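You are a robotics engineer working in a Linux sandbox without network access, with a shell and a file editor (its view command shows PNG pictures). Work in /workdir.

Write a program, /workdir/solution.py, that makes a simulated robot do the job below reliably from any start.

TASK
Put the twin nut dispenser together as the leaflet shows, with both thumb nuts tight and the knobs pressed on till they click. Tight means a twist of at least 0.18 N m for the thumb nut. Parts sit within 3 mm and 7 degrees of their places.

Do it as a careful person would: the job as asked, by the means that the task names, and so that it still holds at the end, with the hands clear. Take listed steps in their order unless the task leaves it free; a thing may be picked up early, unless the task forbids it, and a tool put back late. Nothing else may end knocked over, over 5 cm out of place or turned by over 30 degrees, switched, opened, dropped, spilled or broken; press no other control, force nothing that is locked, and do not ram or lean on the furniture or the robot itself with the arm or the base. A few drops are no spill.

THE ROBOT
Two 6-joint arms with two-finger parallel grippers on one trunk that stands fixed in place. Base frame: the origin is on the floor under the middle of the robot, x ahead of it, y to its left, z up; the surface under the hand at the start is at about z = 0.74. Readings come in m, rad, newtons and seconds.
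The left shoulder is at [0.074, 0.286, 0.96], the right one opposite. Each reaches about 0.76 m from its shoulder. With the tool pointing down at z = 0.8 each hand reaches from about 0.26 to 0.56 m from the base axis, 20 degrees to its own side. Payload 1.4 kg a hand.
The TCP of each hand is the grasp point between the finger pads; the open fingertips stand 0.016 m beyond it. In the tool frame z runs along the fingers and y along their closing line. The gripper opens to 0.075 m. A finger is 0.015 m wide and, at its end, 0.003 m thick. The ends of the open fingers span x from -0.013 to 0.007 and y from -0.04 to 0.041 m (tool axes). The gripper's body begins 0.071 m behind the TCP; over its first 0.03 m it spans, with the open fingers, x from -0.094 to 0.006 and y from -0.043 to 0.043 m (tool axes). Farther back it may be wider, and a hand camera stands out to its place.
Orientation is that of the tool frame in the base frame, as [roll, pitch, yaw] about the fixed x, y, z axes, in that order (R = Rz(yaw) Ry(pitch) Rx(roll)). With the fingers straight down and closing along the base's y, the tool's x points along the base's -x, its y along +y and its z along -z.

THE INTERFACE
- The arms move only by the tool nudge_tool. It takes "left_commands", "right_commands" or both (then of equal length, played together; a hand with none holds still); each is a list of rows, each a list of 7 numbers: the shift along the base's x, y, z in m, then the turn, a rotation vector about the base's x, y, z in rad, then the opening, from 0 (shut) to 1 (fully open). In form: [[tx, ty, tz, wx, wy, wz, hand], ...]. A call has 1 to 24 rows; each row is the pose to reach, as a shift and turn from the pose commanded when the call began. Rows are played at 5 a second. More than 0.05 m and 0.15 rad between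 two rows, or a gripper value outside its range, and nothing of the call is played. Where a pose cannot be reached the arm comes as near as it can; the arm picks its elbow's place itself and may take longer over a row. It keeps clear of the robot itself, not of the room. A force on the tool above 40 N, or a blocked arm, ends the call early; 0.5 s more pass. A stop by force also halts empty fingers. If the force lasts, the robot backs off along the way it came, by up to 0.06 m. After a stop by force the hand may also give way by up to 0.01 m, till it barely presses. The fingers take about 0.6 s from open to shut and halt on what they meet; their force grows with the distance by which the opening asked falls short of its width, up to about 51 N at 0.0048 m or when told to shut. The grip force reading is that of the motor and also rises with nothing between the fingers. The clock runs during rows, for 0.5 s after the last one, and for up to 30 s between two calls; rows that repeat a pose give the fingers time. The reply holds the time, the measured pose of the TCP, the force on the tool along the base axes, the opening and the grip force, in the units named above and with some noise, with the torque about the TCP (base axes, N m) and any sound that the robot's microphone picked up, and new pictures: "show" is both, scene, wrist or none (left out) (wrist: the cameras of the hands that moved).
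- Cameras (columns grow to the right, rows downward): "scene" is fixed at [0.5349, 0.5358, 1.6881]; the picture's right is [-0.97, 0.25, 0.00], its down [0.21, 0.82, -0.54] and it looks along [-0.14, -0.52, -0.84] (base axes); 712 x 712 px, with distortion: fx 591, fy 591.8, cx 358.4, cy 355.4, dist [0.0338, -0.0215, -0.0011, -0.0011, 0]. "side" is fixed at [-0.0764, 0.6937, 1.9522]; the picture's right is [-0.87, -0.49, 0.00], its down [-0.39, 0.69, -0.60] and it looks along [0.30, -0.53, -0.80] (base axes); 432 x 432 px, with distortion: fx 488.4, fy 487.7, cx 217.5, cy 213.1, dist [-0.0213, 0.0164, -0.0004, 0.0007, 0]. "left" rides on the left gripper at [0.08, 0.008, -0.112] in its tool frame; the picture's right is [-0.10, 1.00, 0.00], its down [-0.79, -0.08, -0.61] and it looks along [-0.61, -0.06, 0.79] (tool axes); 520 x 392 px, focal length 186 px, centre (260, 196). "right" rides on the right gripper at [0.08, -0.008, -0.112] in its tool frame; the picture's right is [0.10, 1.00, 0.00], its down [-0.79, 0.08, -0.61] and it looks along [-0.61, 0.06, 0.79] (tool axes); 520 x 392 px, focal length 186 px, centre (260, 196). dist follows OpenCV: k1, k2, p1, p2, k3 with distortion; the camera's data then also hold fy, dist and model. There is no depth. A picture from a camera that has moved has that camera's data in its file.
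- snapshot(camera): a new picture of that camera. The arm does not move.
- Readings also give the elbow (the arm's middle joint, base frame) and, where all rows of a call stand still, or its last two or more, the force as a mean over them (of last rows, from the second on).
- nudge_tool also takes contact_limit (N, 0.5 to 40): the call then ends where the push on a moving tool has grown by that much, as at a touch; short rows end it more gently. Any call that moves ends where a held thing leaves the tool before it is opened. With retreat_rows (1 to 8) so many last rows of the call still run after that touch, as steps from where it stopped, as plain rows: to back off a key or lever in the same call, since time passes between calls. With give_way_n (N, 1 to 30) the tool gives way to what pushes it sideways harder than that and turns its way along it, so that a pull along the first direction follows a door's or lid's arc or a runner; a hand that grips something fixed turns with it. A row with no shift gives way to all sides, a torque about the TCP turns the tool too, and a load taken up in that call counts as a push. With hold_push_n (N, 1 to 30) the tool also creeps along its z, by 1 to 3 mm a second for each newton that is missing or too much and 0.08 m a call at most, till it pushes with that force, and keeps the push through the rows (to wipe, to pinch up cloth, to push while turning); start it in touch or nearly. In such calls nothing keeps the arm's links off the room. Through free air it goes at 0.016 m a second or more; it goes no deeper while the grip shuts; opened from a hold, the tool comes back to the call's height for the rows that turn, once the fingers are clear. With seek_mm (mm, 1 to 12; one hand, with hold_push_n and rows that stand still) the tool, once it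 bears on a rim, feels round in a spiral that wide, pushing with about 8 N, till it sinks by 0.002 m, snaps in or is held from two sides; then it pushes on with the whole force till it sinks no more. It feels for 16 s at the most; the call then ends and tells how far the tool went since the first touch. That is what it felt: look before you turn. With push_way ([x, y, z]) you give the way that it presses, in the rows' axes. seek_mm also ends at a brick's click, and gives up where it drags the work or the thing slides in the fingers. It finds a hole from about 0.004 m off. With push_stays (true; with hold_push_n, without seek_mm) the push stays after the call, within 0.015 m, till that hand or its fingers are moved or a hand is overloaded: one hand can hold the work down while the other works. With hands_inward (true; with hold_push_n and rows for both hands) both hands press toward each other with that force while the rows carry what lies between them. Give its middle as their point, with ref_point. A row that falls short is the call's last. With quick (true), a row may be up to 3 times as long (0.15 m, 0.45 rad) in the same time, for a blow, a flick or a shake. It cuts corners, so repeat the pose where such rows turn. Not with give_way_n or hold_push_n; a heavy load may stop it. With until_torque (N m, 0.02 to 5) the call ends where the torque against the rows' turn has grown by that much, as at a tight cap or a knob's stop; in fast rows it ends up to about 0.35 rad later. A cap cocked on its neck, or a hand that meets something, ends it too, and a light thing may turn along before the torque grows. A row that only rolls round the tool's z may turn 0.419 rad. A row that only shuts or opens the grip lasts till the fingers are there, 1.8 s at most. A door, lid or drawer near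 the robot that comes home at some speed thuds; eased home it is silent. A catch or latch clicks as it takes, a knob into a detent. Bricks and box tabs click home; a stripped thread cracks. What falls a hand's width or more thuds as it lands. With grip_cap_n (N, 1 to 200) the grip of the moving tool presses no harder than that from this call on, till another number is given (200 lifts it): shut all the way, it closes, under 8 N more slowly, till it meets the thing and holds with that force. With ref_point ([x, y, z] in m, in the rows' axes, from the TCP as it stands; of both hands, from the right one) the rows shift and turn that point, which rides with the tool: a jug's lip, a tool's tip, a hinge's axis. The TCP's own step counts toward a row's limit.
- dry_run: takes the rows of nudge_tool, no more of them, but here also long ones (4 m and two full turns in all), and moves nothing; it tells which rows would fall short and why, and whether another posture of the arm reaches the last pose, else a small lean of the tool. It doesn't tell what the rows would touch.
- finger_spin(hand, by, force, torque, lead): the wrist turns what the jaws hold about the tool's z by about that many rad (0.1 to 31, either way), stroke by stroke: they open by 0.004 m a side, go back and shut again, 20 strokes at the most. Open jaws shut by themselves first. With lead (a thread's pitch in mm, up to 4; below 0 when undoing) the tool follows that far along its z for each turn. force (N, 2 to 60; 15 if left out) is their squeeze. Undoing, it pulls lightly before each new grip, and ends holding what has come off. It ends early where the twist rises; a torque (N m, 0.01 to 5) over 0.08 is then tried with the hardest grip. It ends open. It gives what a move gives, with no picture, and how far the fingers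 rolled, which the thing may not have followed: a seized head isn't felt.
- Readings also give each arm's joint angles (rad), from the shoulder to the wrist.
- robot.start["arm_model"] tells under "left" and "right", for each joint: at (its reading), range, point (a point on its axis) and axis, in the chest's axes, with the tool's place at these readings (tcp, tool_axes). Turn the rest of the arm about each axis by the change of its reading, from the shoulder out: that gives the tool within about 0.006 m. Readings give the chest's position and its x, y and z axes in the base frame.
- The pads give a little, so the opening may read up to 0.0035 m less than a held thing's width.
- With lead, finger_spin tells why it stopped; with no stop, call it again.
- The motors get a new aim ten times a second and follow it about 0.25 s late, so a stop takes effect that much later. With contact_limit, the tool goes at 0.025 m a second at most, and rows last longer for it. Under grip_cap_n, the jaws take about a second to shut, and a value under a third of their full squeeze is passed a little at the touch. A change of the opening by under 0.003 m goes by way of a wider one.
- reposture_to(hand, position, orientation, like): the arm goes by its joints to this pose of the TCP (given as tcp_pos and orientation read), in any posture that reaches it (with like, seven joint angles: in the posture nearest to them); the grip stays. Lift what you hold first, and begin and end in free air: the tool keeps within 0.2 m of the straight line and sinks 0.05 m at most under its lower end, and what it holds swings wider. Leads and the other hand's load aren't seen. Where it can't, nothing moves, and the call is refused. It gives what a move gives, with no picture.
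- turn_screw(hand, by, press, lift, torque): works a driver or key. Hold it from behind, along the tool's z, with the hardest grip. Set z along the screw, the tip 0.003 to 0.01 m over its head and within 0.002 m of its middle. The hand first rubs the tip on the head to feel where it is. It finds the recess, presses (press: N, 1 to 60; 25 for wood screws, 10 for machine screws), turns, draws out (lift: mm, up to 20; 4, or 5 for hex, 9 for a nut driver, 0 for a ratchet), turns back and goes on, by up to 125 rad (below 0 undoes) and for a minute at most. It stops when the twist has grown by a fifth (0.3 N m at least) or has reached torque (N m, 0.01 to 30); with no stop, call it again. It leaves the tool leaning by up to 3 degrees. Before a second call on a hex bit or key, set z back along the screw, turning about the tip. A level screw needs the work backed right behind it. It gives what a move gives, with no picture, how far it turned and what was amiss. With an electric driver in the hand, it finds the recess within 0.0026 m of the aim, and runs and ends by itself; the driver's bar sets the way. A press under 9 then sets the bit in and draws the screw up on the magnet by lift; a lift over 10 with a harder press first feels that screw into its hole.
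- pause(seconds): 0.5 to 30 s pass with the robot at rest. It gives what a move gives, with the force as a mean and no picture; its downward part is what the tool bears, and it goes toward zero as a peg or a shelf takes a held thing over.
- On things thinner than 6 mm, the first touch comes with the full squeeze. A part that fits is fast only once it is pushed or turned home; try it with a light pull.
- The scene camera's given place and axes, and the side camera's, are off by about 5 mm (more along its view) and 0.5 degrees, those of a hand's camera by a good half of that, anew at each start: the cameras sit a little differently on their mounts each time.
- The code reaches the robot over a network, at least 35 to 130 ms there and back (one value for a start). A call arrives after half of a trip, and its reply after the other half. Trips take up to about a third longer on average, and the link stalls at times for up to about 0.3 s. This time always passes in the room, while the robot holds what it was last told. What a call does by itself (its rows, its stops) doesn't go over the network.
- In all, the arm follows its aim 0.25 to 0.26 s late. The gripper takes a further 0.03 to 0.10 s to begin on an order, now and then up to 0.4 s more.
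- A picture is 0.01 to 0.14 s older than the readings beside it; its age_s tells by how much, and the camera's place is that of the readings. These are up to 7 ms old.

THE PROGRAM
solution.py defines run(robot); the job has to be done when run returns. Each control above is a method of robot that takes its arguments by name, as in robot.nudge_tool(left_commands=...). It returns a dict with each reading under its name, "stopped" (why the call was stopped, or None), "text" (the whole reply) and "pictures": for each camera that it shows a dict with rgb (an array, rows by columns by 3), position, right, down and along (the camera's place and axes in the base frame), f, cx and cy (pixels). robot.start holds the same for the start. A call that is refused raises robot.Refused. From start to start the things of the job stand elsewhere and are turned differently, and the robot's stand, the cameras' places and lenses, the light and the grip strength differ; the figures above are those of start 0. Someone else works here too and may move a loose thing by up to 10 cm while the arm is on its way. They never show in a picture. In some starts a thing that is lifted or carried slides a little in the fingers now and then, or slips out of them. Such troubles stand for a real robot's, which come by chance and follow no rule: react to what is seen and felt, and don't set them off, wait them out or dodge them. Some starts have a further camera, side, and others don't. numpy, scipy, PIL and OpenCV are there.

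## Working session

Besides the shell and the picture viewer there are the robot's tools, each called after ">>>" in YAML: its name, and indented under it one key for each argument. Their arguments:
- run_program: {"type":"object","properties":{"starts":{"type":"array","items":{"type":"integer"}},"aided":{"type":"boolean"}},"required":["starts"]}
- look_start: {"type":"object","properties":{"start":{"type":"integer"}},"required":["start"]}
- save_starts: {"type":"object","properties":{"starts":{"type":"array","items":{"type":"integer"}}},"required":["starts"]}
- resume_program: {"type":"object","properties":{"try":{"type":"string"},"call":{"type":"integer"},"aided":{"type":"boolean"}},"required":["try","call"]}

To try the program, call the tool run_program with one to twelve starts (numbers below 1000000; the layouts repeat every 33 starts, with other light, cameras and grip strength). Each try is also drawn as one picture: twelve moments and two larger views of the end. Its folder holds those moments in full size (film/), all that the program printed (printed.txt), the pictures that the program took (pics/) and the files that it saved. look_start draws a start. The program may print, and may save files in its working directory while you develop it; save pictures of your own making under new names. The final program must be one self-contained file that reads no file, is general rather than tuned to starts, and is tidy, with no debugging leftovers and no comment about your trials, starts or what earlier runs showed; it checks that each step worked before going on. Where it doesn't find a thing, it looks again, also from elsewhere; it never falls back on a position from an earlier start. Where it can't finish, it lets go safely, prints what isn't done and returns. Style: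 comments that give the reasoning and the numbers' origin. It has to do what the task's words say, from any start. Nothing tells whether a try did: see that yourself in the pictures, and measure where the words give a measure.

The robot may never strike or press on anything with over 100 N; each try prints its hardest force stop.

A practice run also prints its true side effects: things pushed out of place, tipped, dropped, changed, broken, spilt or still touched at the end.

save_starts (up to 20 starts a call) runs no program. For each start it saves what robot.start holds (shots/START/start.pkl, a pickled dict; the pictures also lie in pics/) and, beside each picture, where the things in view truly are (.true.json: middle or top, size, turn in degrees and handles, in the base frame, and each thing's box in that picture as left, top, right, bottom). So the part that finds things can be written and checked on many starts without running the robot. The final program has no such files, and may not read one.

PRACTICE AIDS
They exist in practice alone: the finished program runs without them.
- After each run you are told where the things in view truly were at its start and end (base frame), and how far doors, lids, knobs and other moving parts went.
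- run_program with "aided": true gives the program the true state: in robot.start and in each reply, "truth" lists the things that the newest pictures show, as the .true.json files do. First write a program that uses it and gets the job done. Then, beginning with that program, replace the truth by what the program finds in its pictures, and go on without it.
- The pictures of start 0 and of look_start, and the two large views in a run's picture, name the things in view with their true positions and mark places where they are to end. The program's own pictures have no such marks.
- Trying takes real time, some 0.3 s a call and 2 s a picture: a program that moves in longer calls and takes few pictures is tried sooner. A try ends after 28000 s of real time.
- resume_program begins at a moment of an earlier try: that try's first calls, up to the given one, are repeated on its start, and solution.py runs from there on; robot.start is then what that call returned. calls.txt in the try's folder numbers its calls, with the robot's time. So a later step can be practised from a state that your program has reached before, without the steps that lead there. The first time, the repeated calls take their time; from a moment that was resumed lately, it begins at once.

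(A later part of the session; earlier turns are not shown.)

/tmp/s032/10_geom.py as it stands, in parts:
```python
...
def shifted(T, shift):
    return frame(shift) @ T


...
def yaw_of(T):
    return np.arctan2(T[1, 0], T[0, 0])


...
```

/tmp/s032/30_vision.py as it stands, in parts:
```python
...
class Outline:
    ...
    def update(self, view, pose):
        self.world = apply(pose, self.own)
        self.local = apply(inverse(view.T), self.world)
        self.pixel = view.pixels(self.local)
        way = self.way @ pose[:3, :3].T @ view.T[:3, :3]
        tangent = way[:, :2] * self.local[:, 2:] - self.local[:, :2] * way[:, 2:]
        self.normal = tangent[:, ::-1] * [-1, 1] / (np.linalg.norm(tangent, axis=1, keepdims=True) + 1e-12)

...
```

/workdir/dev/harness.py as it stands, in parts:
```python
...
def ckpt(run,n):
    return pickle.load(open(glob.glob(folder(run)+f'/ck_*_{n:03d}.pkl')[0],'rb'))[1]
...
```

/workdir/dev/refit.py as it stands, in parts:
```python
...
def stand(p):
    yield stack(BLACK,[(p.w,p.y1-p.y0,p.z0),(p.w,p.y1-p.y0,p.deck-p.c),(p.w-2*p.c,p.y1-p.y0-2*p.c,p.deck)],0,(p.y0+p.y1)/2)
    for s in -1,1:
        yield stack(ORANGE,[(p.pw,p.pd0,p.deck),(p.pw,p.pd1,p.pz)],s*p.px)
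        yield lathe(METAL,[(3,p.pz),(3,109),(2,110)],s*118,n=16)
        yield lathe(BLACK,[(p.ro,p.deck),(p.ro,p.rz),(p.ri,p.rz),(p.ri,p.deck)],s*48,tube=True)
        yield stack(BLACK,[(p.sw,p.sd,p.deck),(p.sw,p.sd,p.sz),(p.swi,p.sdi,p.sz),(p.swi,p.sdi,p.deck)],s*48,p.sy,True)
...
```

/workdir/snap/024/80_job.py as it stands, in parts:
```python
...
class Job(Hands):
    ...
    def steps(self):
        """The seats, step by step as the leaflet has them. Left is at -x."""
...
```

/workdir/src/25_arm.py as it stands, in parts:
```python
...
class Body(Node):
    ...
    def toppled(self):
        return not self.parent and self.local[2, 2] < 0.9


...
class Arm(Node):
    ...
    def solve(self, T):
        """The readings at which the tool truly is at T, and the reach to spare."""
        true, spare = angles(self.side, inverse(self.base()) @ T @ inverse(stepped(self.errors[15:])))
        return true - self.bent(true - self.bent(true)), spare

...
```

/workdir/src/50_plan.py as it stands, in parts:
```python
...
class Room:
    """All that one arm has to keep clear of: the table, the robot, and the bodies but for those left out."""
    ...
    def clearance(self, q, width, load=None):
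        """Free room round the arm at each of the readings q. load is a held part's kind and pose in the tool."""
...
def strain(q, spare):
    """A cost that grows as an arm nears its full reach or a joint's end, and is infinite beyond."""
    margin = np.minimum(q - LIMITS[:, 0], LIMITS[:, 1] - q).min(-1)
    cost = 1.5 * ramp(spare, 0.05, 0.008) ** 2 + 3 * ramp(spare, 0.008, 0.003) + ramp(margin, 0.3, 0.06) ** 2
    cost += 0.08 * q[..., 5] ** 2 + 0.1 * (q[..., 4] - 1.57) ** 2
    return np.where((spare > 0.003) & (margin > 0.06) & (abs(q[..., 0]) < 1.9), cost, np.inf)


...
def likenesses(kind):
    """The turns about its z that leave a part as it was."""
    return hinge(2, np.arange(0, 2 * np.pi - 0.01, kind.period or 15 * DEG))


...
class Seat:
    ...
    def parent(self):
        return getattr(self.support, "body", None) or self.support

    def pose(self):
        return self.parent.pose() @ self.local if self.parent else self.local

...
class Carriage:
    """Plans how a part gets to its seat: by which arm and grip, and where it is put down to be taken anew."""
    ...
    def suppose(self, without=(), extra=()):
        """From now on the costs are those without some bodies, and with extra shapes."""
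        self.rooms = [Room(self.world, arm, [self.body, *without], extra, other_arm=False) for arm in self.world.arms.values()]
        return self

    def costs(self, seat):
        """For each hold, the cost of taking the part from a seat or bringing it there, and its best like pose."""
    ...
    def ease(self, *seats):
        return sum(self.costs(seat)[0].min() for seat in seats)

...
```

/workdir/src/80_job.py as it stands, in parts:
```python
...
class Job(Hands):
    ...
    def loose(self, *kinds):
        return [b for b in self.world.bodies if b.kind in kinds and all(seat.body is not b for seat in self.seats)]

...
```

View /workdir/runs/043_start322/film.png

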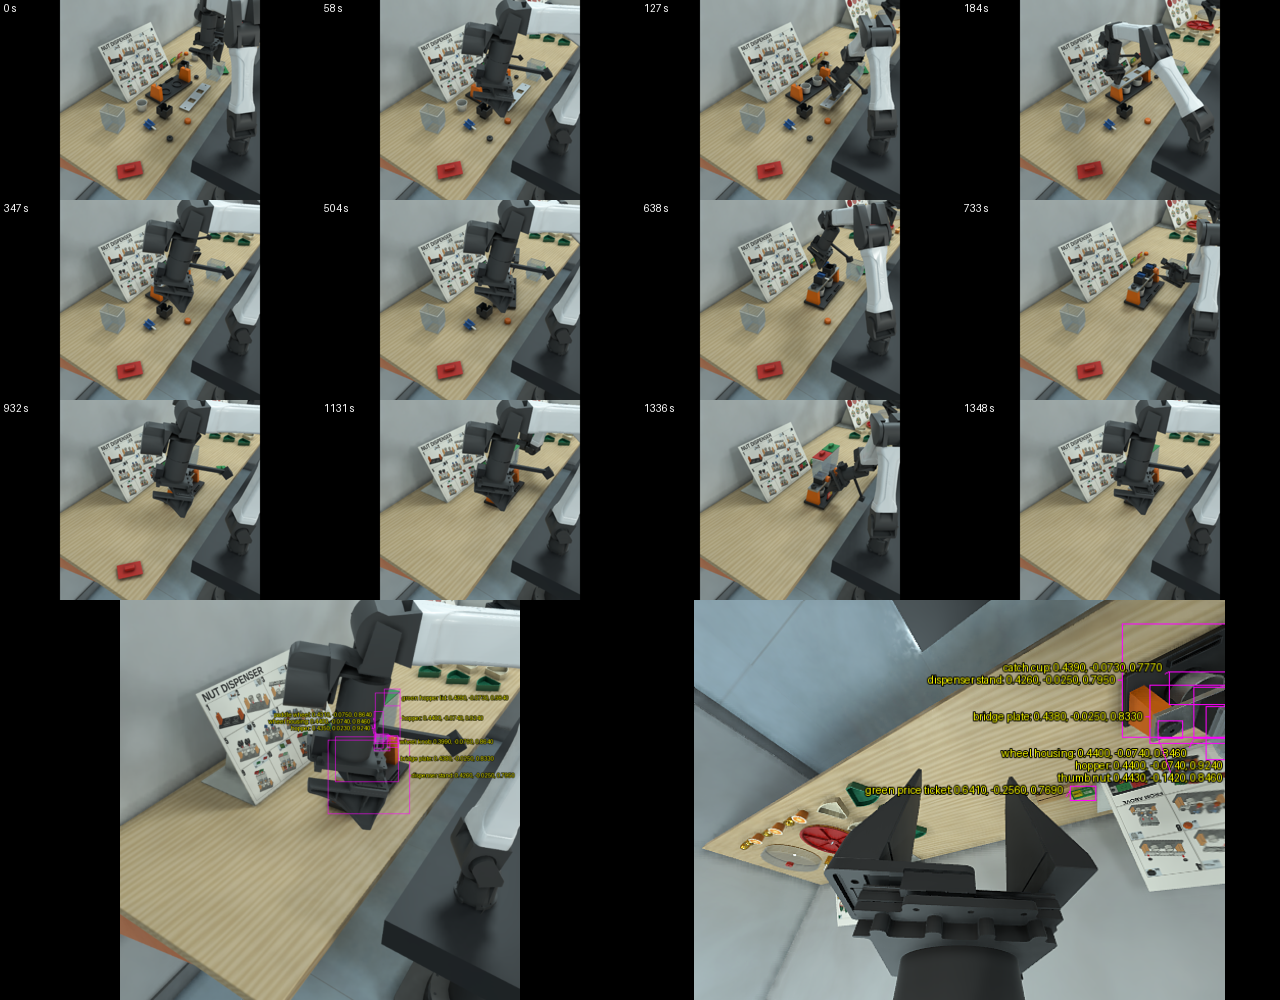

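```bash
cd /workdir; sed -i 's/return not self.parent and self.local\[2, 2\] < 0.9/return bool(not self.parent and self.local[2, 2] < 0.9)/' src/25_arm.py; cd dev; ls ../runs/043_start322/pics | awk -F_ '$1>=475' | tr '\n' ' ' | sed 's/[0-9]*_[a-z]*.json //g'; echo; cat pv.py | head -30; cat replay.py | head -60; sed -n 490,535p ../runs/043_start322/calls.txt | cut -c1-160
```

```text
476_right.png 476_scene.png 478_left.png 480_right.png 484_right.png 485_right.png 489_right.png 495_right.png 497_right.png 497_scene.png 499_left.png 503_left.png 505_left.png 507_left.png 513_left.png 515_left.png 519_left.png 521_left.png 521_scene.png 523_right.png 528_right.png 530_right.png 534_right.png 546_right.png 547_right.png 552_right.png 559_right.png 560_right.png 564_right.png 575_right.png 589_right.png 593_right.png 600_right.png 611_right.png 616_right.png 631_right.png 635_right.png 642_right.png 655_right.png 657_scene.png 658_side.png 659_right.png 665_right.png 667_right.png 670_right.png 673_left.png 680_left.png 684_left.png 687_left.png 690_left.png 692_left.png 692_scene.png 695_scene.png 
from harness import *
ims=[]; cols=int(sys.argv[1])
for a in sys.argv[2:]:
    run,ns=a.split(':')
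    for n in ns.split(','):
        cam='scene' if n.endswith('s') else None; n=int(n.rstrip('s')); F=[]
        while not F: F=[f for f in sorted(glob.glob(folder(run)+'/v%03d_*.jpg'%n)) if ('scene' in f)==bool(cam) and 'side' not in f]; n+=1
        im=cv2.imread(F[0])[...,::-1]; ims.append(cv2.resize(im,(560,422) if not cam else (422,422),interpolation=cv2.INTER_AREA))
grid(ims,cols)
"""Re-runs the program on the recorded replies of a try, from one of its checkpoints."""
import ex
from ex import *
class End(BaseException): pass
class Replay:
    class Refused(Exception): pass
    def __init__(s,run,n,last):
        s.C=calls(run); s.n=n; s.nl=n; s.end=last; s.start=unpack(s.C[-1][2]); s.last=s.C[n][2]; s.t=0; s.truth=next((s.C[k][2]['truth'] for k in range(n,0,-1) if k in s.C and s.C[k][2].get('truth')),{})
    def __getattr__(s,name):
        def g(**k):
            if s.n>=s.end: raise End
            s.n+=1; nm,kk,r=s.C[s.n]
            if nm!=name or set(kk)-{'grip_cap_n'}!=set(k)-{'grip_cap_n'}: print('diverged at',s.n,name,list(k),nm,list(kk)); raise End
            if r.get('truth'): s.truth=r['truth']
            if 'time_s' in r: s.last=r; s.nl=s.n
            return unpack(r)
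        return g
def replay(run,n,last,cls=X):
    os.makedirs('/tmp/rp',exist_ok=True); os.chdir('/tmp/rp'); open('log.txt','w')
    r=Replay(run,n,last); j=cls(r); j.troubles=[]
    if n: vars(j).update(ckpt(run,n)); j.resumed=True; j.reply=r.last; j.pictures={}
    try: j.assemble()
    except End: pass
    return j
if __name__=='__main__':
    replay(sys.argv[1],int(sys.argv[2]),int(sys.argv[3])); print(open('log.txt').read())
490 1050.9 s nudge_tool
491 1051.7 s nudge_tool
492 1052.5 s nudge_tool
493 1053.3 s nudge_tool
494 1054.2 s nudge_tool
495 1055.7 s nudge_tool
496 1058.3 s nudge_tool
497 1060.9 s nudge_tool
498 1063.5 s nudge_tool
499 1066.1 s nudge_tool
500 1067.9 s nudge_tool
501 1070.3 s nudge_tool
502 1073.6 s nudge_tool
503 1075.0 s nudge_tool
504 1075.9 s nudge_tool
505 1076.0 s snapshot
506 1077.3 s nudge_tool
507 1078.1 s nudge_tool
508 1078.9 s nudge_tool
509 1080.3 s nudge_tool
510 1082.9 s nudge_tool
511 1085.5 s nudge_tool
512 1087.1 s nudge_tool
513 1089.2 s nudge_tool
514 1094.2 s nudge_tool
515 1095.6 s nudge_tool
516 1096.8 s nudge_tool
517 1096.9 s snapshot
518 1098.7 s nudge_tool
519 1099.7 s pause
520 1107.8 s nudge_tool
521 1111.6 s nudge_tool
522 1112.8 s nudge_tool
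523 1114.0 s nudge_tool
524 1115.4 s nudge_tool
525 1116.6 s nudge_tool
526 1117.8 s nudge_tool
527 1123.4 s nudge_tool
528 1124.7 s nudge_tool
529 1126.7 s nudge_tool
530 1128.3 s nudge_tool
531 1130.1 s nudge_tool
532 1131.2 s pause
533 1136.9 s nudge_tool
534 1138.0 s pause
535 1139.1 s nudge_tool
```

```bash
cd /workdir/dev; python3 pv.py 3 043_322:488,500,505,517,528,545,552,563,586
```

```text
(no output)
```

View /workdir/v/a.png

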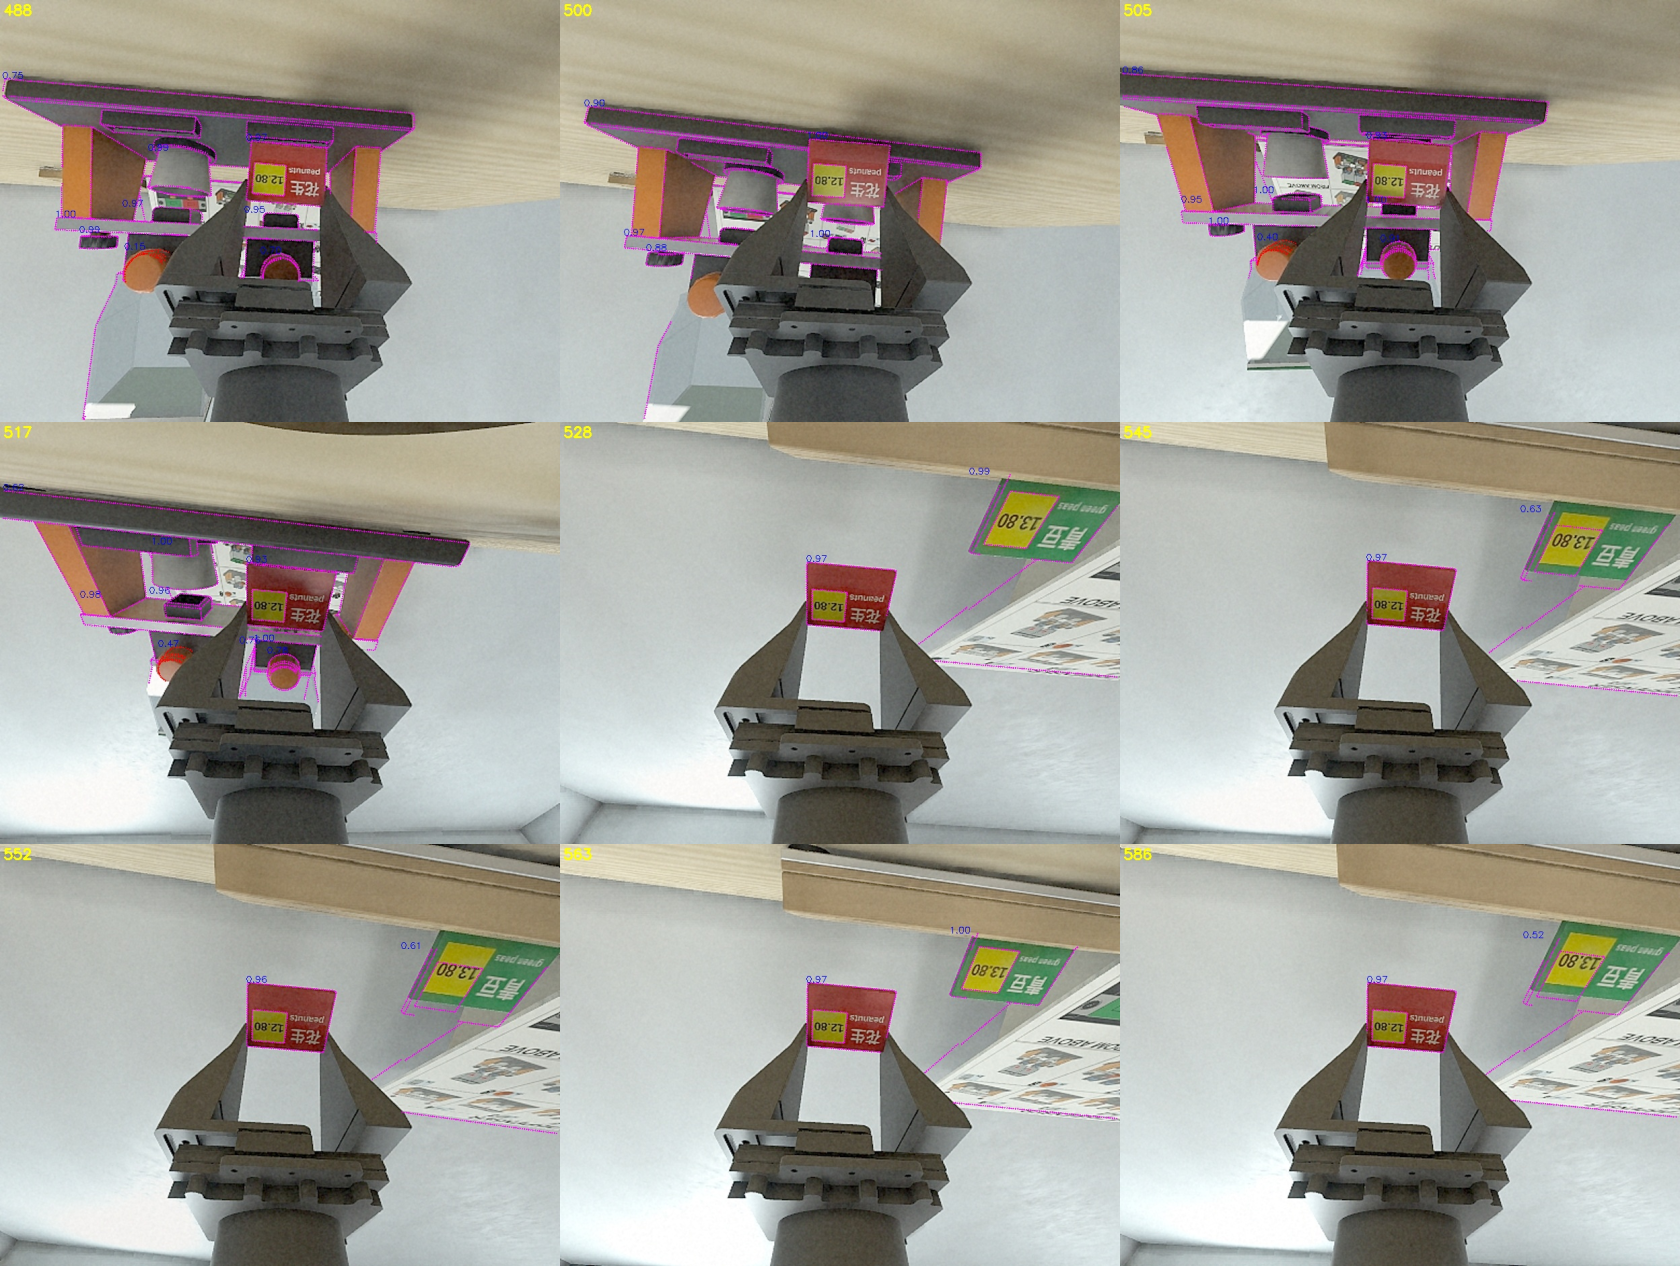

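```bash
cd /workdir/dev; cat > t_g.py <<'E'
from ex import *
class J(Job):
    def __init__(s): pass
for n in (475,641):
    j=J(); vars(j).update(ckpt('043_322',n))
    w=j.world
    print(n, 'stand',w.stand.pose()[:3,3].round(3), yaw_of(w.stand.pose())/DEG, [ (a.name,len(a.balked)) for a in w.arms.values()])
    for b in w.bodies:
        if b.kind in TICKETS or b.kind.name in('rack','ticket rack','leaflet') or b.kind in SCENERY: print(b.kind.name,b.trust,b.parent and b.parent.kind.name,b.pose()[:3,3].round(3),b.pose()[:3,2].round(2),b.fallen)
    for seat in j.steps[-1]:
        for b in j.loose(seat.kind):
            p=Carriage(w,b,j.shunned); c=p.costs(seat)[0]
            print(b.kind.name)
            for k,(a,g) in enumerate(p.holds):
                if np.isfinite(p.taking[k]) or np.isfinite(c[k]): print('  ',a.name,g.tilt,round(g.width*1000),round(p.taking[k],1),round(c[k],1),round(p.own[k],1))
E
SRC=/workdir/snap/042 python3 t_g.py 2>&1 | tail -90
```

```text
475 stand [ 0.435 -0.03   0.74 ] -87.6180772302135 [('left', 1), ('right', 0)]
leaflet 0.62 None [ 0.626 -0.026  0.74 ] [0. 0. 1.] False
ticket rack 0.8759035220210238 None [ 0.636 -0.305  0.74 ] [-0. -0.  1.] False
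green ticket 0.0 ticket rack [ 0.638 -0.262  0.748] [-0. -0.  1.] False
red ticket 0.0 ticket rack [ 0.635 -0.348  0.748] [-0. -0.  1.] False
red ticket
   left 42 54 inf 6.4 0.4
   left 48 54 inf 0.1 0.6
   left 54 54 inf 0.1 0.9
   left 60 54 inf 0.1 1.1
   left 66 54 inf 1.3 1.4
   right 24 54 0.9 inf 0.1
   right 30 54 0.0 inf 0.2
   right 36 54 0.0 inf 0.3
   right 42 54 0.0 6.4 0.4
   right 48 54 0.0 0.1 0.6
   right 54 54 0.0 0.1 0.9
   right 60 54 0.0 0.1 1.1
   right 66 54 inf 1.3 1.4
green ticket
   left 42 54 inf 6.5 0.4
   left 48 54 inf 0.1 0.6
   left 54 54 inf 0.1 0.9
   left 60 54 inf 0.2 1.1
   left 66 54 inf 1.3 1.4
   right 42 54 inf 6.4 0.4
   right 48 54 inf 0.1 0.6
   right 54 54 inf 0.1 0.9
   right 60 54 inf 0.1 1.1
   right 66 54 inf 1.2 1.4
641 stand [ 0.434 -0.03   0.74 ] -87.59615194660746 [('left', 1), ('right', 9)]
leaflet 1 None [ 0.626 -0.026  0.74 ] [0. 0. 1.] False
ticket rack 0.6312232562919731 None [ 0.636 -0.305  0.74 ] [ 0. -0.  1.] False
green ticket 0.0 ticket rack [ 0.637 -0.262  0.748] [0.01 0.   1.  ] False
red ticket 0.9392 stand [0.375 0.015 0.756] [0. 0. 1.] True
green ticket
   left 42 54 inf 6.0 0.4
   left 48 54 inf 0.1 0.6
   left 54 54 inf 0.1 0.9
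   left 60 54 inf 0.2 1.1
   left 66 54 inf 1.4 1.4
   right 42 54 inf 5.9 0.4
   right 48 54 inf 0.1 0.6
   right 54 54 inf 0.1 0.9
   right 60 54 inf 0.1 1.1
   right 66 54 inf 1.3 1.4
```

```bash
cd /workdir; cat src/70_hands.py
```

```text
# ------------------------------------------------------------------ taking and placing parts

# For each part: the squeeze (N); how near (mm, along its x and y) it is brought to its seat before it is let in,
# which is a little under half of what the seat and its chamfers catch; and the rounds of feeling for the seat,
# which are few where that is loose itself.
HANDLING = {STAND: (200,), CUP: (15, 1.0, 1.0, 3), PLATE: (38, 0.8, 0.8, 4), NUT: (30, 0.7, 0.7, 6),
            HOUSING: (25, 1.1, 1.1, 6), WHEEL: (18, 1.4, 0.8, 3), KNOB: (38, 0.8, 0.8, 3), HOPPER: (25, 1.1, 1.1, 4),
            **dict.fromkeys(LIDS, (25, 1.2, 1.2, 3)), **dict.fromkeys(TICKETS, (10, 0.7, 0.9, 4))}
GAP = 4 * MM


class Hands(Eyes):
    def approach(self, arm, body, grip):
        """Brings the open fingers round a part, having seen from just above it that it is still there."""
        def above(margin):
            T = body.pose() @ grip.T
            top = apply(body.pose(), body.kind.mesh.points)[:, 2].max()
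            return shifted(T, (max(top - apply(T, (0, 0, 0.016))[2], 0) + margin) * EZ + out)

        # One finger has to go in by the opening of a hopper that lies on its side, or under a leaning lid.
        out = 0.03 * body.pose()[:3, :3] @ grip.up * (body.toppled() and (body.kind in LIDS or grip.width < 3 * MM))
        self.use(arm)
        expected, lost = body.middle(), self.world.missing()
        self.travel(arm, above(0.025), grip.opening, show="wrist")
        quality = self.look(arm.name, body).get(body, 1)
        if quality < (0.25 if body.parent else 0.55 * credit(body.middle(), body.refuted)) and body.kind not in TICKETS:
            self.world.refute(body)
        if self.world.missing() != lost:
            self.world.discover(self.view, 0.55)
            raise Trouble("something has been moved")
        if self.world.review(self.view, body) or norm(body.middle() - expected) > 0.02:
            raise Trouble("the %s lies otherwise than it seemed" % body.kind.name)
        goal = body.pose() @ grip.T
        for _ in range(2):
            self.line(arm, above(0.008))
            self.steer(arm, above(0.008), np.eye(4), spread((3, 2.5, 4), 4), tries=2)
            self.line(arm, shifted(goal, out), goal)
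            self.steer(arm, goal, np.eye(4), spread((2, 3, 1.8), 3), tries=3)
            if norm((goal - arm.pose())[:3, 3]) < 8 * MM:
                return
        self.withdraw(arm)
        self.world.stir(body)
        arm.astray = True
        raise Trouble("the fingers do not get round the " + body.kind.name)

    def shut(self, arm, body, grip, harder=0):
        self.fingers(arm, 0, grip_cap_n=HANDLING[body.kind][0] + harder)
        if abs(arm.width - grip.width) > min(4 * MM, 0.6 * grip.width):
            self.world.stir(body)
            if not body.parent or arm.width < 0.3 * grip.width and body.kind not in TICKETS:
                self.world.refute(body)
            raise Trouble("the fingers missed the " + body.kind.name)

    def pick(self, arm, body, grip):
        self.approach(arm, body, grip)
        self.shut(arm, body, grip, 0.6 * HANDLING[body.kind][0] * (body.toppled() and body.kind in (HOPPER, HOUSING)))
        body.source = body.parent and Seat(body.kind, body.parent, body.local, 10)
        self.world.take(arm, body, grip)
        # A hard grip flings what slips from it, so a light part is carried with little more than it needs.
        light = body.kind not in (PLATE, HOPPER) and not body.toppled() and not body.source
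        self.line(arm, shifted(arm.pose(), 0.035 * (body.source.pose()[:3, 2] if body.source else EZ)), show="wrist",
                  **({"grip_cap_n": 11} if light else {}))
        self.watch(arm, 0.2)

    def watch(self, arm, slide, *others):
        """Looks at the held part, which may have slid a little."""
        self.world.stir(arm.held, slide)
        return self.look(arm.name, arm.held, *others).get(arm.held, 1)

    def let_go(self, arm, opening):
        """Opens the fingers once the arm has stopped pushing."""
        arm.held, arm.load = None, np.zeros(6)
        self.play(arm, [arm.q + arm.sag] * 2, [0, opening])
        # Fingers that still squeeze have caught something else between their roots, and would carry it off.
        while arm.squeeze > 5 and arm.opening + MM < arm.width < OPEN - 4 * MM:
            self.fingers(arm, min(arm.width + 0.01, OPEN))

    def put_down(self, arm, pose):
        body = arm.held
        self.travel(arm, shifted(pose, 0.025 * EZ) @ inverse(body.local), show="wrist")
        self.watch(arm, 0.3)
        self.line(arm, shifted(pose, -3 * MM * EZ) @ inverse(body.local), speed=0.25, free=False)
        place = shifted(pose, (body.pose() - pose)[:3, 3] * (1, 1, 0))
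        self.let_go(arm, arm.grip.ajar)
        self.world.lay(body, place, 3, 3)
        body.trust = self.world.SEEN
        self.withdraw(arm, show="wrist")
        if self.look(arm.name, body).get(body, 1) < 0.4:
            self.world.mislay(body)

    def draw(self, arm, body, pose, drag):
        """Sets the hopper in the hand over a body, at this pose, and draws the body over the table with it."""
        hopper, expected = arm.held, body.middle()
        self.travel(arm, shifted(pose, 0.035 * EZ) @ inverse(hopper.local), show="wrist")
        self.watch(arm, 0.3, body)
        pose = shifted(pose, (body.middle() - expected) * (1, 1, 0))
        for shift in 0.028 * EZ, *np.linspace(0 * drag, drag, 2 + int(norm(drag) / 0.04)):
            self.line(arm, shifted(pose, shift) @ inverse(hopper.local), speed=0.3)
            self.steer(arm, shifted(pose, shift), hopper.local, spread((3, 3, 2), 3), tries=2)
        # The body trails at the hopper's wall.
        self.world.lay(body, shifted(body.pose(), drag * (1 - 0.015 / norm(drag))), 12, 0)
        self.line(arm, shifted(arm.pose(), 0.045 * EZ))

    @staticmethod
    def aim(arm, seat, height):
        """The tool's pose that holds its part this far out of the seat."""
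        return seat.pose() @ frame(height * EZ) @ inverse(arm.held.local)

    @staticmethod
    def stroke(arm):
        """The joints' turns that take the held part a metre along its z. A joint that moves stops a little off its
        aim and spoils what it has been steered to, so as few take part as keep the stroke fairly straight.
        Upward, the shoulder does it alone."""
        pose = arm.held.pose()
        J, weights = arm.steering(pose), np.array([1, 1, 30, 0.05, 0.05, 0.05])

        def plan(joints):
            A = J[:, joints] * weights[:, None]
            turn = np.linalg.solve(A.T @ A + 1e-4 * np.eye(len(joints)), A[2]) @ np.eye(6)[joints]
            turn /= (J @ turn)[2]
            scatter = (J[:2] - np.outer(J[:2] @ turn, J[2]))[:, joints] * SCATTER[joints]
            return norm(np.r_[scatter.ravel(), 2 * MM * J[:2] @ turn, 0.3 * MM * J[3:5] @ turn]), turn

        return min(map(plan, [[1]] if pose[2, 2] > 0.7 else SUBSETS), key=lambda entry: entry[0])[1]

    def line_up(self, arm, seat, stroke, aside):
        """Brings the held part to just before its seat, by eye, and gives the point that it is aimed at. One camera
        judges distance worst, so after a miss the part is brought aside (mm) along the line of sight."""
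        kind = seat.kind
        x, y = HANDLING[kind][1:3]
        size = kind.radius / MM
        slack = spread((x, y, 1.8), np.array([min(1.5 / size, 0.035)] * 2 + [1.2 * y / size if kind.period else 0.3]) / DEG)
        sight = apply(inverse(seat.pose()), self.world.cameras[arm.name].pose()[:3, 3]) * (1, 1, 0)
        mouth = frame(seat.entry * EZ + aside * MM * sight / norm(sight))
        self.line(arm, self.aim(arm, seat, seat.entry + GAP + 2 * MM), speed=0.3, grip_cap_n=HANDLING[kind][0])
        self.steer(arm, seat.pose() @ mouth, arm.held.local, 2 * slack, stroke, GAP, 2)
        for _ in range(3):
            self.watch(arm, 0.12, seat.parent)
            if self.steer(arm, seat.pose() @ mouth, arm.held.local, slack, stroke, GAP, 6) < 4 * MM:
                break
        return mouth[:2, 3]

    def rub(self, arm, seat, aim, depth, rounds, push=2.5):
        """Drags the held part round the aim in a widening spiral, with a light push (N), till it has sunk to this depth.
        After 6 rounds the spiral is 4 mm wide. A part with corners is also twisted to and fro."""
        J, stroke, t = arm.steering(arm.held.pose()), self.stroke(arm), np.arange(10 * rounds)[:, None]
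        give = J / STIFFNESS
        turns = np.linalg.solve(give[:3] @ J[:3].T, give[:3])[:2]
        size, out, ahead = 0.15 + t / 70, np.c_[np.cos(0.8 * t), np.sin(0.8 * t)], np.c_[-np.sin(0.8 * t), np.cos(0.8 * t)]
        path = arm.q + (4 * MM * size * out + aim - seat.offset(arm.held)[:2]) @ turns
        # The commands lead by the joints' friction and the rim's. Joints that stand still are made ready to go down.
        lead = np.clip(2 * ahead @ turns - 0.6 * np.sign(stroke) * (abs(stroke) > 0.7), -1, 1) * arm.band * (0.7 + 0.6 * size)
        loads = 0.6 * push * size * ahead @ give[:2] - push * give[2] + 0.2 * np.sin(1.9 * t) * give[5] * (seat.kind.period > 0)
        for commands in np.split(path + arm.sag + lead + loads, rounds):
            if seat.offset(arm.held)[2] > depth:
                self.play(arm, commands)
        return seat.offset(arm.held)[2] <= depth

    def enter(self, arm, seat, stroke, aim):
        """Lets the part into the mouth of its seat, and feels for it if the part comes down on the rim."""
        if norm(seat.offset(arm.held)[:2] - aim) > 6 * MM:
            return False
        self.follow(arm, [arm.q + stroke * (seat.entry - seat.offset(arm.held)[2] - 6 * MM)], 0.12, free=False)
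        depth = max(seat.entry - 3.5 * MM, seat.offset(arm.held)[2] - 3 * MM)
        return self.rub(arm, seat, aim, depth, HANDLING[seat.kind][3])

    def sink(self, arm, seat):
        """Takes a part that has entered to the bottom of its seat."""
        for shake in False, True:
            if shake:
                self.rub(arm, seat, (0, 0), MM, 2, 3.5)
            self.line(arm, self.aim(arm, seat, -3 * MM), speed=0.25, free=False, show="wrist")
            quality = self.watch(arm, 0.3, seat.parent)
            offset = seat.offset(arm.held)
            if offset[2] < 3 * MM:
                break
        # What is this far in and upright will drop the rest of the way.
        return (-4 * MM < offset[2] < max(3 * MM, seat.entry - 0.014) and norm(offset[:2]) < 4.5 * MM
                and seat.tilt(arm.held) < 12 * DEG and quality > 0.35)

    def press(self, arm, seat, aim):
        """Slides a knob along its shaft and presses till it clicks; from about 9 N on the stand would tip.
        The wheel has 3 mm of play behind it, so a knob that stops far short of that has met the shaft's end."""
        home = self.aim(arm, seat, -3 * MM)
        self.line(arm, home, speed=0.15, free=False)
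        if not self.rub(arm, seat, aim, 2 * MM, HANDLING[KNOB][3]):
            return False
        # The knob only takes when it is square to the shaft, so it is rocked (degrees) as the push (N) grows.
        for push, *rock in (1.5, 0, 0), (3, 0, 0), (3, 3, 0), (3, -3, 0), (3, 0, 3), (3, 0, -3), (5, 0, 0):
            if "snap" in self.heard:
                break
            # The shaft is 26 mm over the plate and its end 69 mm before the housing's back edge, so a level push
            # would tip the housing. It has to slope down by more than that ratio.
            J, up = arm.steering(arm.held.pose())[:3], seat.pose()[2, :3]
            arm.load = -push * (EZ + 0.5 * up) @ J / STIFFNESS
            goal = home @ arm.held.local @ turned(np.r_[rock, 0] * DEG) @ inverse(arm.held.local)
            self.line(arm, goal if np.isfinite(strain(*arm.solve(goal))) else home, speed=0.15, free=False)
        arm.load = np.zeros(6)
        return "snap" in self.heard

    def insert(self, arm, seat):
        body, arm.target, self.heard = arm.held, seat, ""
        self.travel(arm, self.aim(arm, seat, seat.entry + HOVER), show="wrist")
        self.watch(arm, 0.25, seat.parent)
        for aside in 0, 1.5, -1.5, 0, 3, -3:
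            if not self.world.stand.trust:
                raise Trouble("the stand has been moved")
            stroke = self.stroke(arm)
            aim = self.line_up(arm, seat, stroke, aside)
            if self.enter(arm, seat, stroke, aim) and (self.press(arm, seat, aim) if seat.kind is KNOB else self.sink(arm, seat)):
                break
            out = seat.entry + 0.012 - seat.offset(body)[2]
            self.line(arm, shifted(arm.pose(), out * seat.pose()[:3, 2]), speed=0.3, show="wrist")
            self.world.stir(seat.parent, 0.2)
            self.watch(arm, 0.6, seat.parent)
        else:
            raise Trouble("the %s does not go in" % seat.kind.name)
        self.leave(arm, seat)

    def leave(self, arm, seat):
        """Lets go of a part at its seat, and sees that it sits there."""
        body, loose, fell = arm.held, (2, 8, 2) if seat.kind is WHEEL else 2, not arm.holds() or "thud" in self.heard
        self.let_go(arm, arm.grip.ajar)
        body.parent, body.local = seat.parent, seat.local
        self.world.belief.forget(body, spread(1.5, loose))
        self.withdraw(arm, show="both")
        quality = self.look(arm.name, body).get(body, 1)
        best, least = max(quality, self.look("scene").get(body, 0)), 0.7 if fell else 0.5
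        if best < least:
            self.park(arm)
            best = max(best, self.look("scene", body).get(body, 0), self.look(arm.name, body).get(body, 0))
        offset = seat.offset(body)
        if best < least:
            self.world.mislay(body)
            raise Trouble("the %s is not in its seat" % body.kind.name)
        askew = offset[2] > 3.5 * MM or norm(offset[:2]) > 4.5 * MM or seat.tilt(body) > 7 * DEG
        if askew and quality > 0.6 and seat.kind is not KNOB:
            raise Trouble("the %s sits askew" % body.kind.name)
        self.world.settle(body, seat)

    def sweep(self, nut):
        """The arm, grip and stretch of yaws that turn a nut the farthest in one stroke, clockwise from above."""
        best, yaws = (0.5,), -np.arange(48) * 15 * DEG
        for arm in self.world.arms.values():
            room = Room(self.world, arm, [nut], other_arm=False)
            for grip in GRIPS[NUT]:
                poses = nut.pose() @ hinge(2, yaws) @ grip.T
                costs = np.tile(posture_cost(room, poses[:24], [0 * EZ, 0.035 * EZ], grip.opening), 2)
                onward = (costs[1:] < 2.5) & (abs(np.diff(arm.solve(poses)[0], axis=0)).max(1) < 0.5)
                for first in np.flatnonzero(costs[:24] < 2.5):
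                    steps = np.argmin(np.r_[onward[first:first + 14], False])
                    worth = steps - grip.tilt / 12 - costs[first:first + steps + 1].mean()
                    if steps > 1 and worth + 9 > best[0]:
                        best = worth + 9, arm, grip, yaws[first], steps * 15 * DEG
        if len(best) == 1:
            raise Trouble("no room to turn the thumb nut")
        return best[1:]

    def swing(self, arm, nut, grip, start, end, speed, rise=0.0):
        """Commands that take the tool round a nut from one yaw to another, in an arch that rises so high,
        or bearing down by so much."""
        turns = hinge(2, np.linspace(start, end, 15))
        turns[1:-1 if rise > 0 else None, 2, 3] = rise
        path = self.paced(arm, arm.solve(nut.pose() @ turns @ grip.T)[0], speed)
        return self.led(arm, [*path, path[-1]])

    def tighten(self, nut, bottom):
        """Screws a nut down its 6 turns of 1 mm, till the twist is 0.25 N m more than the joints' friction shows.
        The pads slip on its knurl at 0.2 to 0.6 N m, which is too little to turn the stand or strip the thread.

        Slipping pads soon roll off the nut, so the last turns go bit by bit, and the twist is read after each."""
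        arm, grip, first, span = self.sweep(nut)
        self.world.belief.attach(nut, nut.parent, nut.pose() @ hinge(2, first))
        self.approach(arm, nut, grip)
        left, twists, slips = bottom.offset(nut)[2] / MM, [], 0
        # In an arm that is stretched out, fast joints read as a large force.
        pace = 2.7 - ramp(grip.tilt, 12, 36)
        while True:
            # After a slip, the pads press harder and stop at another place of the knurl.
            self.shut(arm, nut, grip, 3 * min(slips, 3))
            near, width = slips or left - span / (2 * np.pi) < 0.5, arm.width
            yaws = np.linspace((20, 28, 13)[slips % 3] * DEG, span, int(span / (45 * DEG)) + 1) if near else [span]
            for start, end in zip([0, *yaws], yaws):
                # Till it has caught its thread, an arm that trails its command could lift the nut off the stud.
                bear = -8 * MM * (len(twists) < 2)
                self.play(arm, self.swing(arm, nut, grip, -start, -end, 1.6 if near else min(pace, 2.1), bear), quick=True)
                left -= (end - start) / (2 * np.pi)
                twists.append(self.reply[arm.name + "_moment"][2])
                if twists[-1] > 0.19 or arm.width < width - 1.8 * MM:
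                    slips += 1
                    break
            nut.local[2, 3] = bottom.local[2, 3] + max(left, 0) * MM
            tight = twists[-1] > 0.25 + np.clip(np.median(twists), 0.06, 0.11)
            if tight or left < -2.5 or slips > 15:
                break
            self.play(arm, [arm.command, *self.swing(arm, nut, grip, -end, 0, pace, 4 * MM)], grip.opening, quick=True)
            self.steer(arm, nut.pose() @ grip.T, np.eye(4), spread((2.5, 3, 2.2), 4), tries=2)
        self.let_go(arm, grip.opening)
        self.world.stir(self.world.stand, 0.15)
        self.world.belief.loosen(nut, spread((0, 0, 2), 0))
        self.withdraw(arm, show="both")
        self.look(arm.name, self.world.stand)
        return tight

    def grasp_for(self, poses):
        """The arm and grip that can follow the stand through the most of these poses, and through how many."""
        stand, best = self.world.stand, (-np.inf, None, None, 0)
        for arm in self.world.arms.values():
            room = Room(self.world, arm, [b for b in self.world.bodies if b.root() is stand], other_arm=False)
            for grip in GRIPS[STAND]:
                costs = posture_cost(room, poses @ grip.T, [0 * EZ, 0.045 * EZ], grip.opening)
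                smooth = abs(np.diff(arm.solve(poses @ grip.T)[0], axis=0)).max(1) < 0.4
                count = np.argmin(np.r_[(costs < 2) & np.r_[True, smooth], False])
                if count > 1 and count - abs(grip.tilt) / 6 - costs[:count].mean() > best[0]:
                    best = count - abs(grip.tilt) / 6 - costs[:count].mean(), arm, grip, count
        if not best[1]:
            raise Trouble("no grip can turn the stand")
        return best[1:]

    def twirl(self, poses):
        """Slides the stand through as many of these poses as one grip allows. It weighs over 2 kg, too much to carry,
        so the hand takes 12 N of that off the table and leads by the friction that is left."""
        stand, flat = self.world.stand, [0, 1, 5]
        arm, grip, count = self.grasp_for(poses)
        self.approach(arm, stand, grip)
        self.shut(arm, stand, grip)
        hold = inverse(stand.pose()) @ arm.pose()
        wrench = np.array([0, 0, 12, 0, 0, np.sign(difference(poses[1], poses[0])[5])], float)
        for piece in np.array_split(poses[1:count], count // 2):
            path, J = arm.solve(piece @ hold)[0], arm.steering(frame(stand.pose()[:3, 3]))
            arm.load = wrench @ J / STIFFNESS
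            self.follow(arm, path, 0.6, free=False)
            wrench[flat] += 0.6 * np.linalg.solve(J[flat] / STIFFNESS @ J[flat].T, J[flat] @ (path[-1] - arm.q))
            pose = arm.pose() @ inverse(hold)
            self.world.lay(stand, planar(*pose[:2, 3], TABLE, yaw_of(pose)), 6, 5)
        self.play(arm, np.linspace(arm.command, arm.q + arm.sag, 5))
        self.let_go(arm, grip.opening)
        self.withdraw(arm, show="both")
        self.look(arm.name, stand)
        self.look("scene", stand)
```

```bash
cd /workdir/dev; cat > t_g.py <<'E'
from ex import *
class J(Job):
    def __init__(s): pass
for n in (475,):
    j=J(); vars(j).update(ckpt('043_322',n))
    w=j.world
    b=j.loose(GREEN_TICKET)[0]
    for o in w.bodies:
        if o.kind in SCENERY: print(o.kind.name,o.pose()[:3,3].round(3),round(yaw_of(o.pose())/DEG,1),(o.kind.boxes*1000).round().tolist() if hasattr(o.kind.boxes,'round') else o.kind.boxes)
        if o is not b:
            p=Carriage(w,b); c=p.suppose([o]).ease(p.place)
            if np.isfinite(c): print('without',o.kind.name,c)
    arm=w.arms['right']; room=Room(w,arm,[b],other_arm=False)
    for g in GRIPS[GREEN_TICKET]:
        for T in b.pose()@likenesses(b.kind)@g.T:
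            q,sp=arm.solve(np.array([T,shifted(T,0.035*EZ)]))
            if np.isfinite(strain(q,sp)).all(): print(g.tilt,round(g.width*1000),(room.clearance(q,g.opening)*1000).round(1),(room.clearance(q,0.062)*1000).round(1))
E
SRC=/workdir/snap/042 python3 t_g.py 2>&1 | tail -50; grep -h "^survey" ../runs/*_start{25,157,190,223,256,289,58,91,124}/log.txt 2>/dev/null| cut -c1-60; ls -d ../runs/*_start{25,157,190,223,256,289,58,91,124,1015} 2>/dev/null; grep -n "LEAFLET" ../src/*.py | cut -c1-200
```

```text
leaflet [ 0.626 -0.026  0.74 ] -90.0 [[[-210.0, 210.0], [0.0, 190.0], [0.0, 26.0]], [[-210.0, 210.0], [15.0, 190.0], [26.0, 52.0]], [[-210.0, 210.0], [30.0, 190.0], [52.0, 78.0]], [[-210.0, 210.0], [45.0, 190.0], [78.0, 104.0]], [[-210.0, 210.0], [60.0, 190.0], [104.0, 130.0]], [[-210.0, 210.0], [75.0, 190.0], [130.0, 156.0]], [[-210.0, 210.0], [90.0, 190.0], [156.0, 182.0]], [[-210.0, 210.0], [105.0, 190.0], [182.0, 208.0]], [[-210.0, 210.0], [120.0, 190.0], [208.0, 234.0]], [[-210.0, 210.0], [135.0, 190.0], [234.0, 260.0]]]
without leaflet 0.0011841354550053492
ticket rack [ 0.636 -0.305  0.74 ] -91.3 [[[-77.0, 77.0], [-18.0, 18.0], [0.0, 18.0]]]
24 54 [-6.   8.2] [-6.   8.3]
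30 54 [-4.8  9.2] [-4.9  9.4]
36 54 [-4.4 10.3] [-4.3 10.4]
42 54 [-4.9 10.1] [-4.8 10.2]
48 54 [-5.3  9.7] [-5.2  9.8]
54 54 [-5.7  9.3] [-5.5  9.5]
60 54 [-6.  9.] [-5.8  9.2]
66 54 [-6.8  8.9] [-6.8  9. ]
survey stan:99 leaf:92 plat:99 lid:99 lid:90 hous:96 hous:93
survey stan:99 leaf:98 plat:99 lid:100 lid:89 hous:98 hous:9
../runs/025_start25
../runs/033_start157
../src/20_parts.py:107:LEAFLET = Kind("leaflet", leaflet_solids(), [(-210, 210, 0.577 * z, 190, z, z + 26) for z in range(0, 260, 26)])
../src/35_search.py:108:        sd = spread((6, 45, 0), 0) if kind is LEAFLET else spread(np.array([1, 1, 0]) * (4 + 50 * kind.radius), (0, 0, turn))
../src/35_search.py:116:        if kind is LEAFLET:
../src/40_world.py:6:KIT = [STAND, LEAFLET, PLATE, RED_LID, GREEN_LID, HOUSING, HOUSING, WHEEL, WHEEL, HOPPER, HOPPER, RACK, CUP, CUP,
../src/40_world.py:11:SCENERY = LEAFLET, RACK
../src/40_world.py:231:        quality, pose = search.find(LEAFLET, (x + 0.06, x + 0.25, y - 0.25, y + 0.25), [np.eye(4)], [-np.pi / 2], most=4)
../src/40_world.py:248:            if body.kind is LEAFLET:
```

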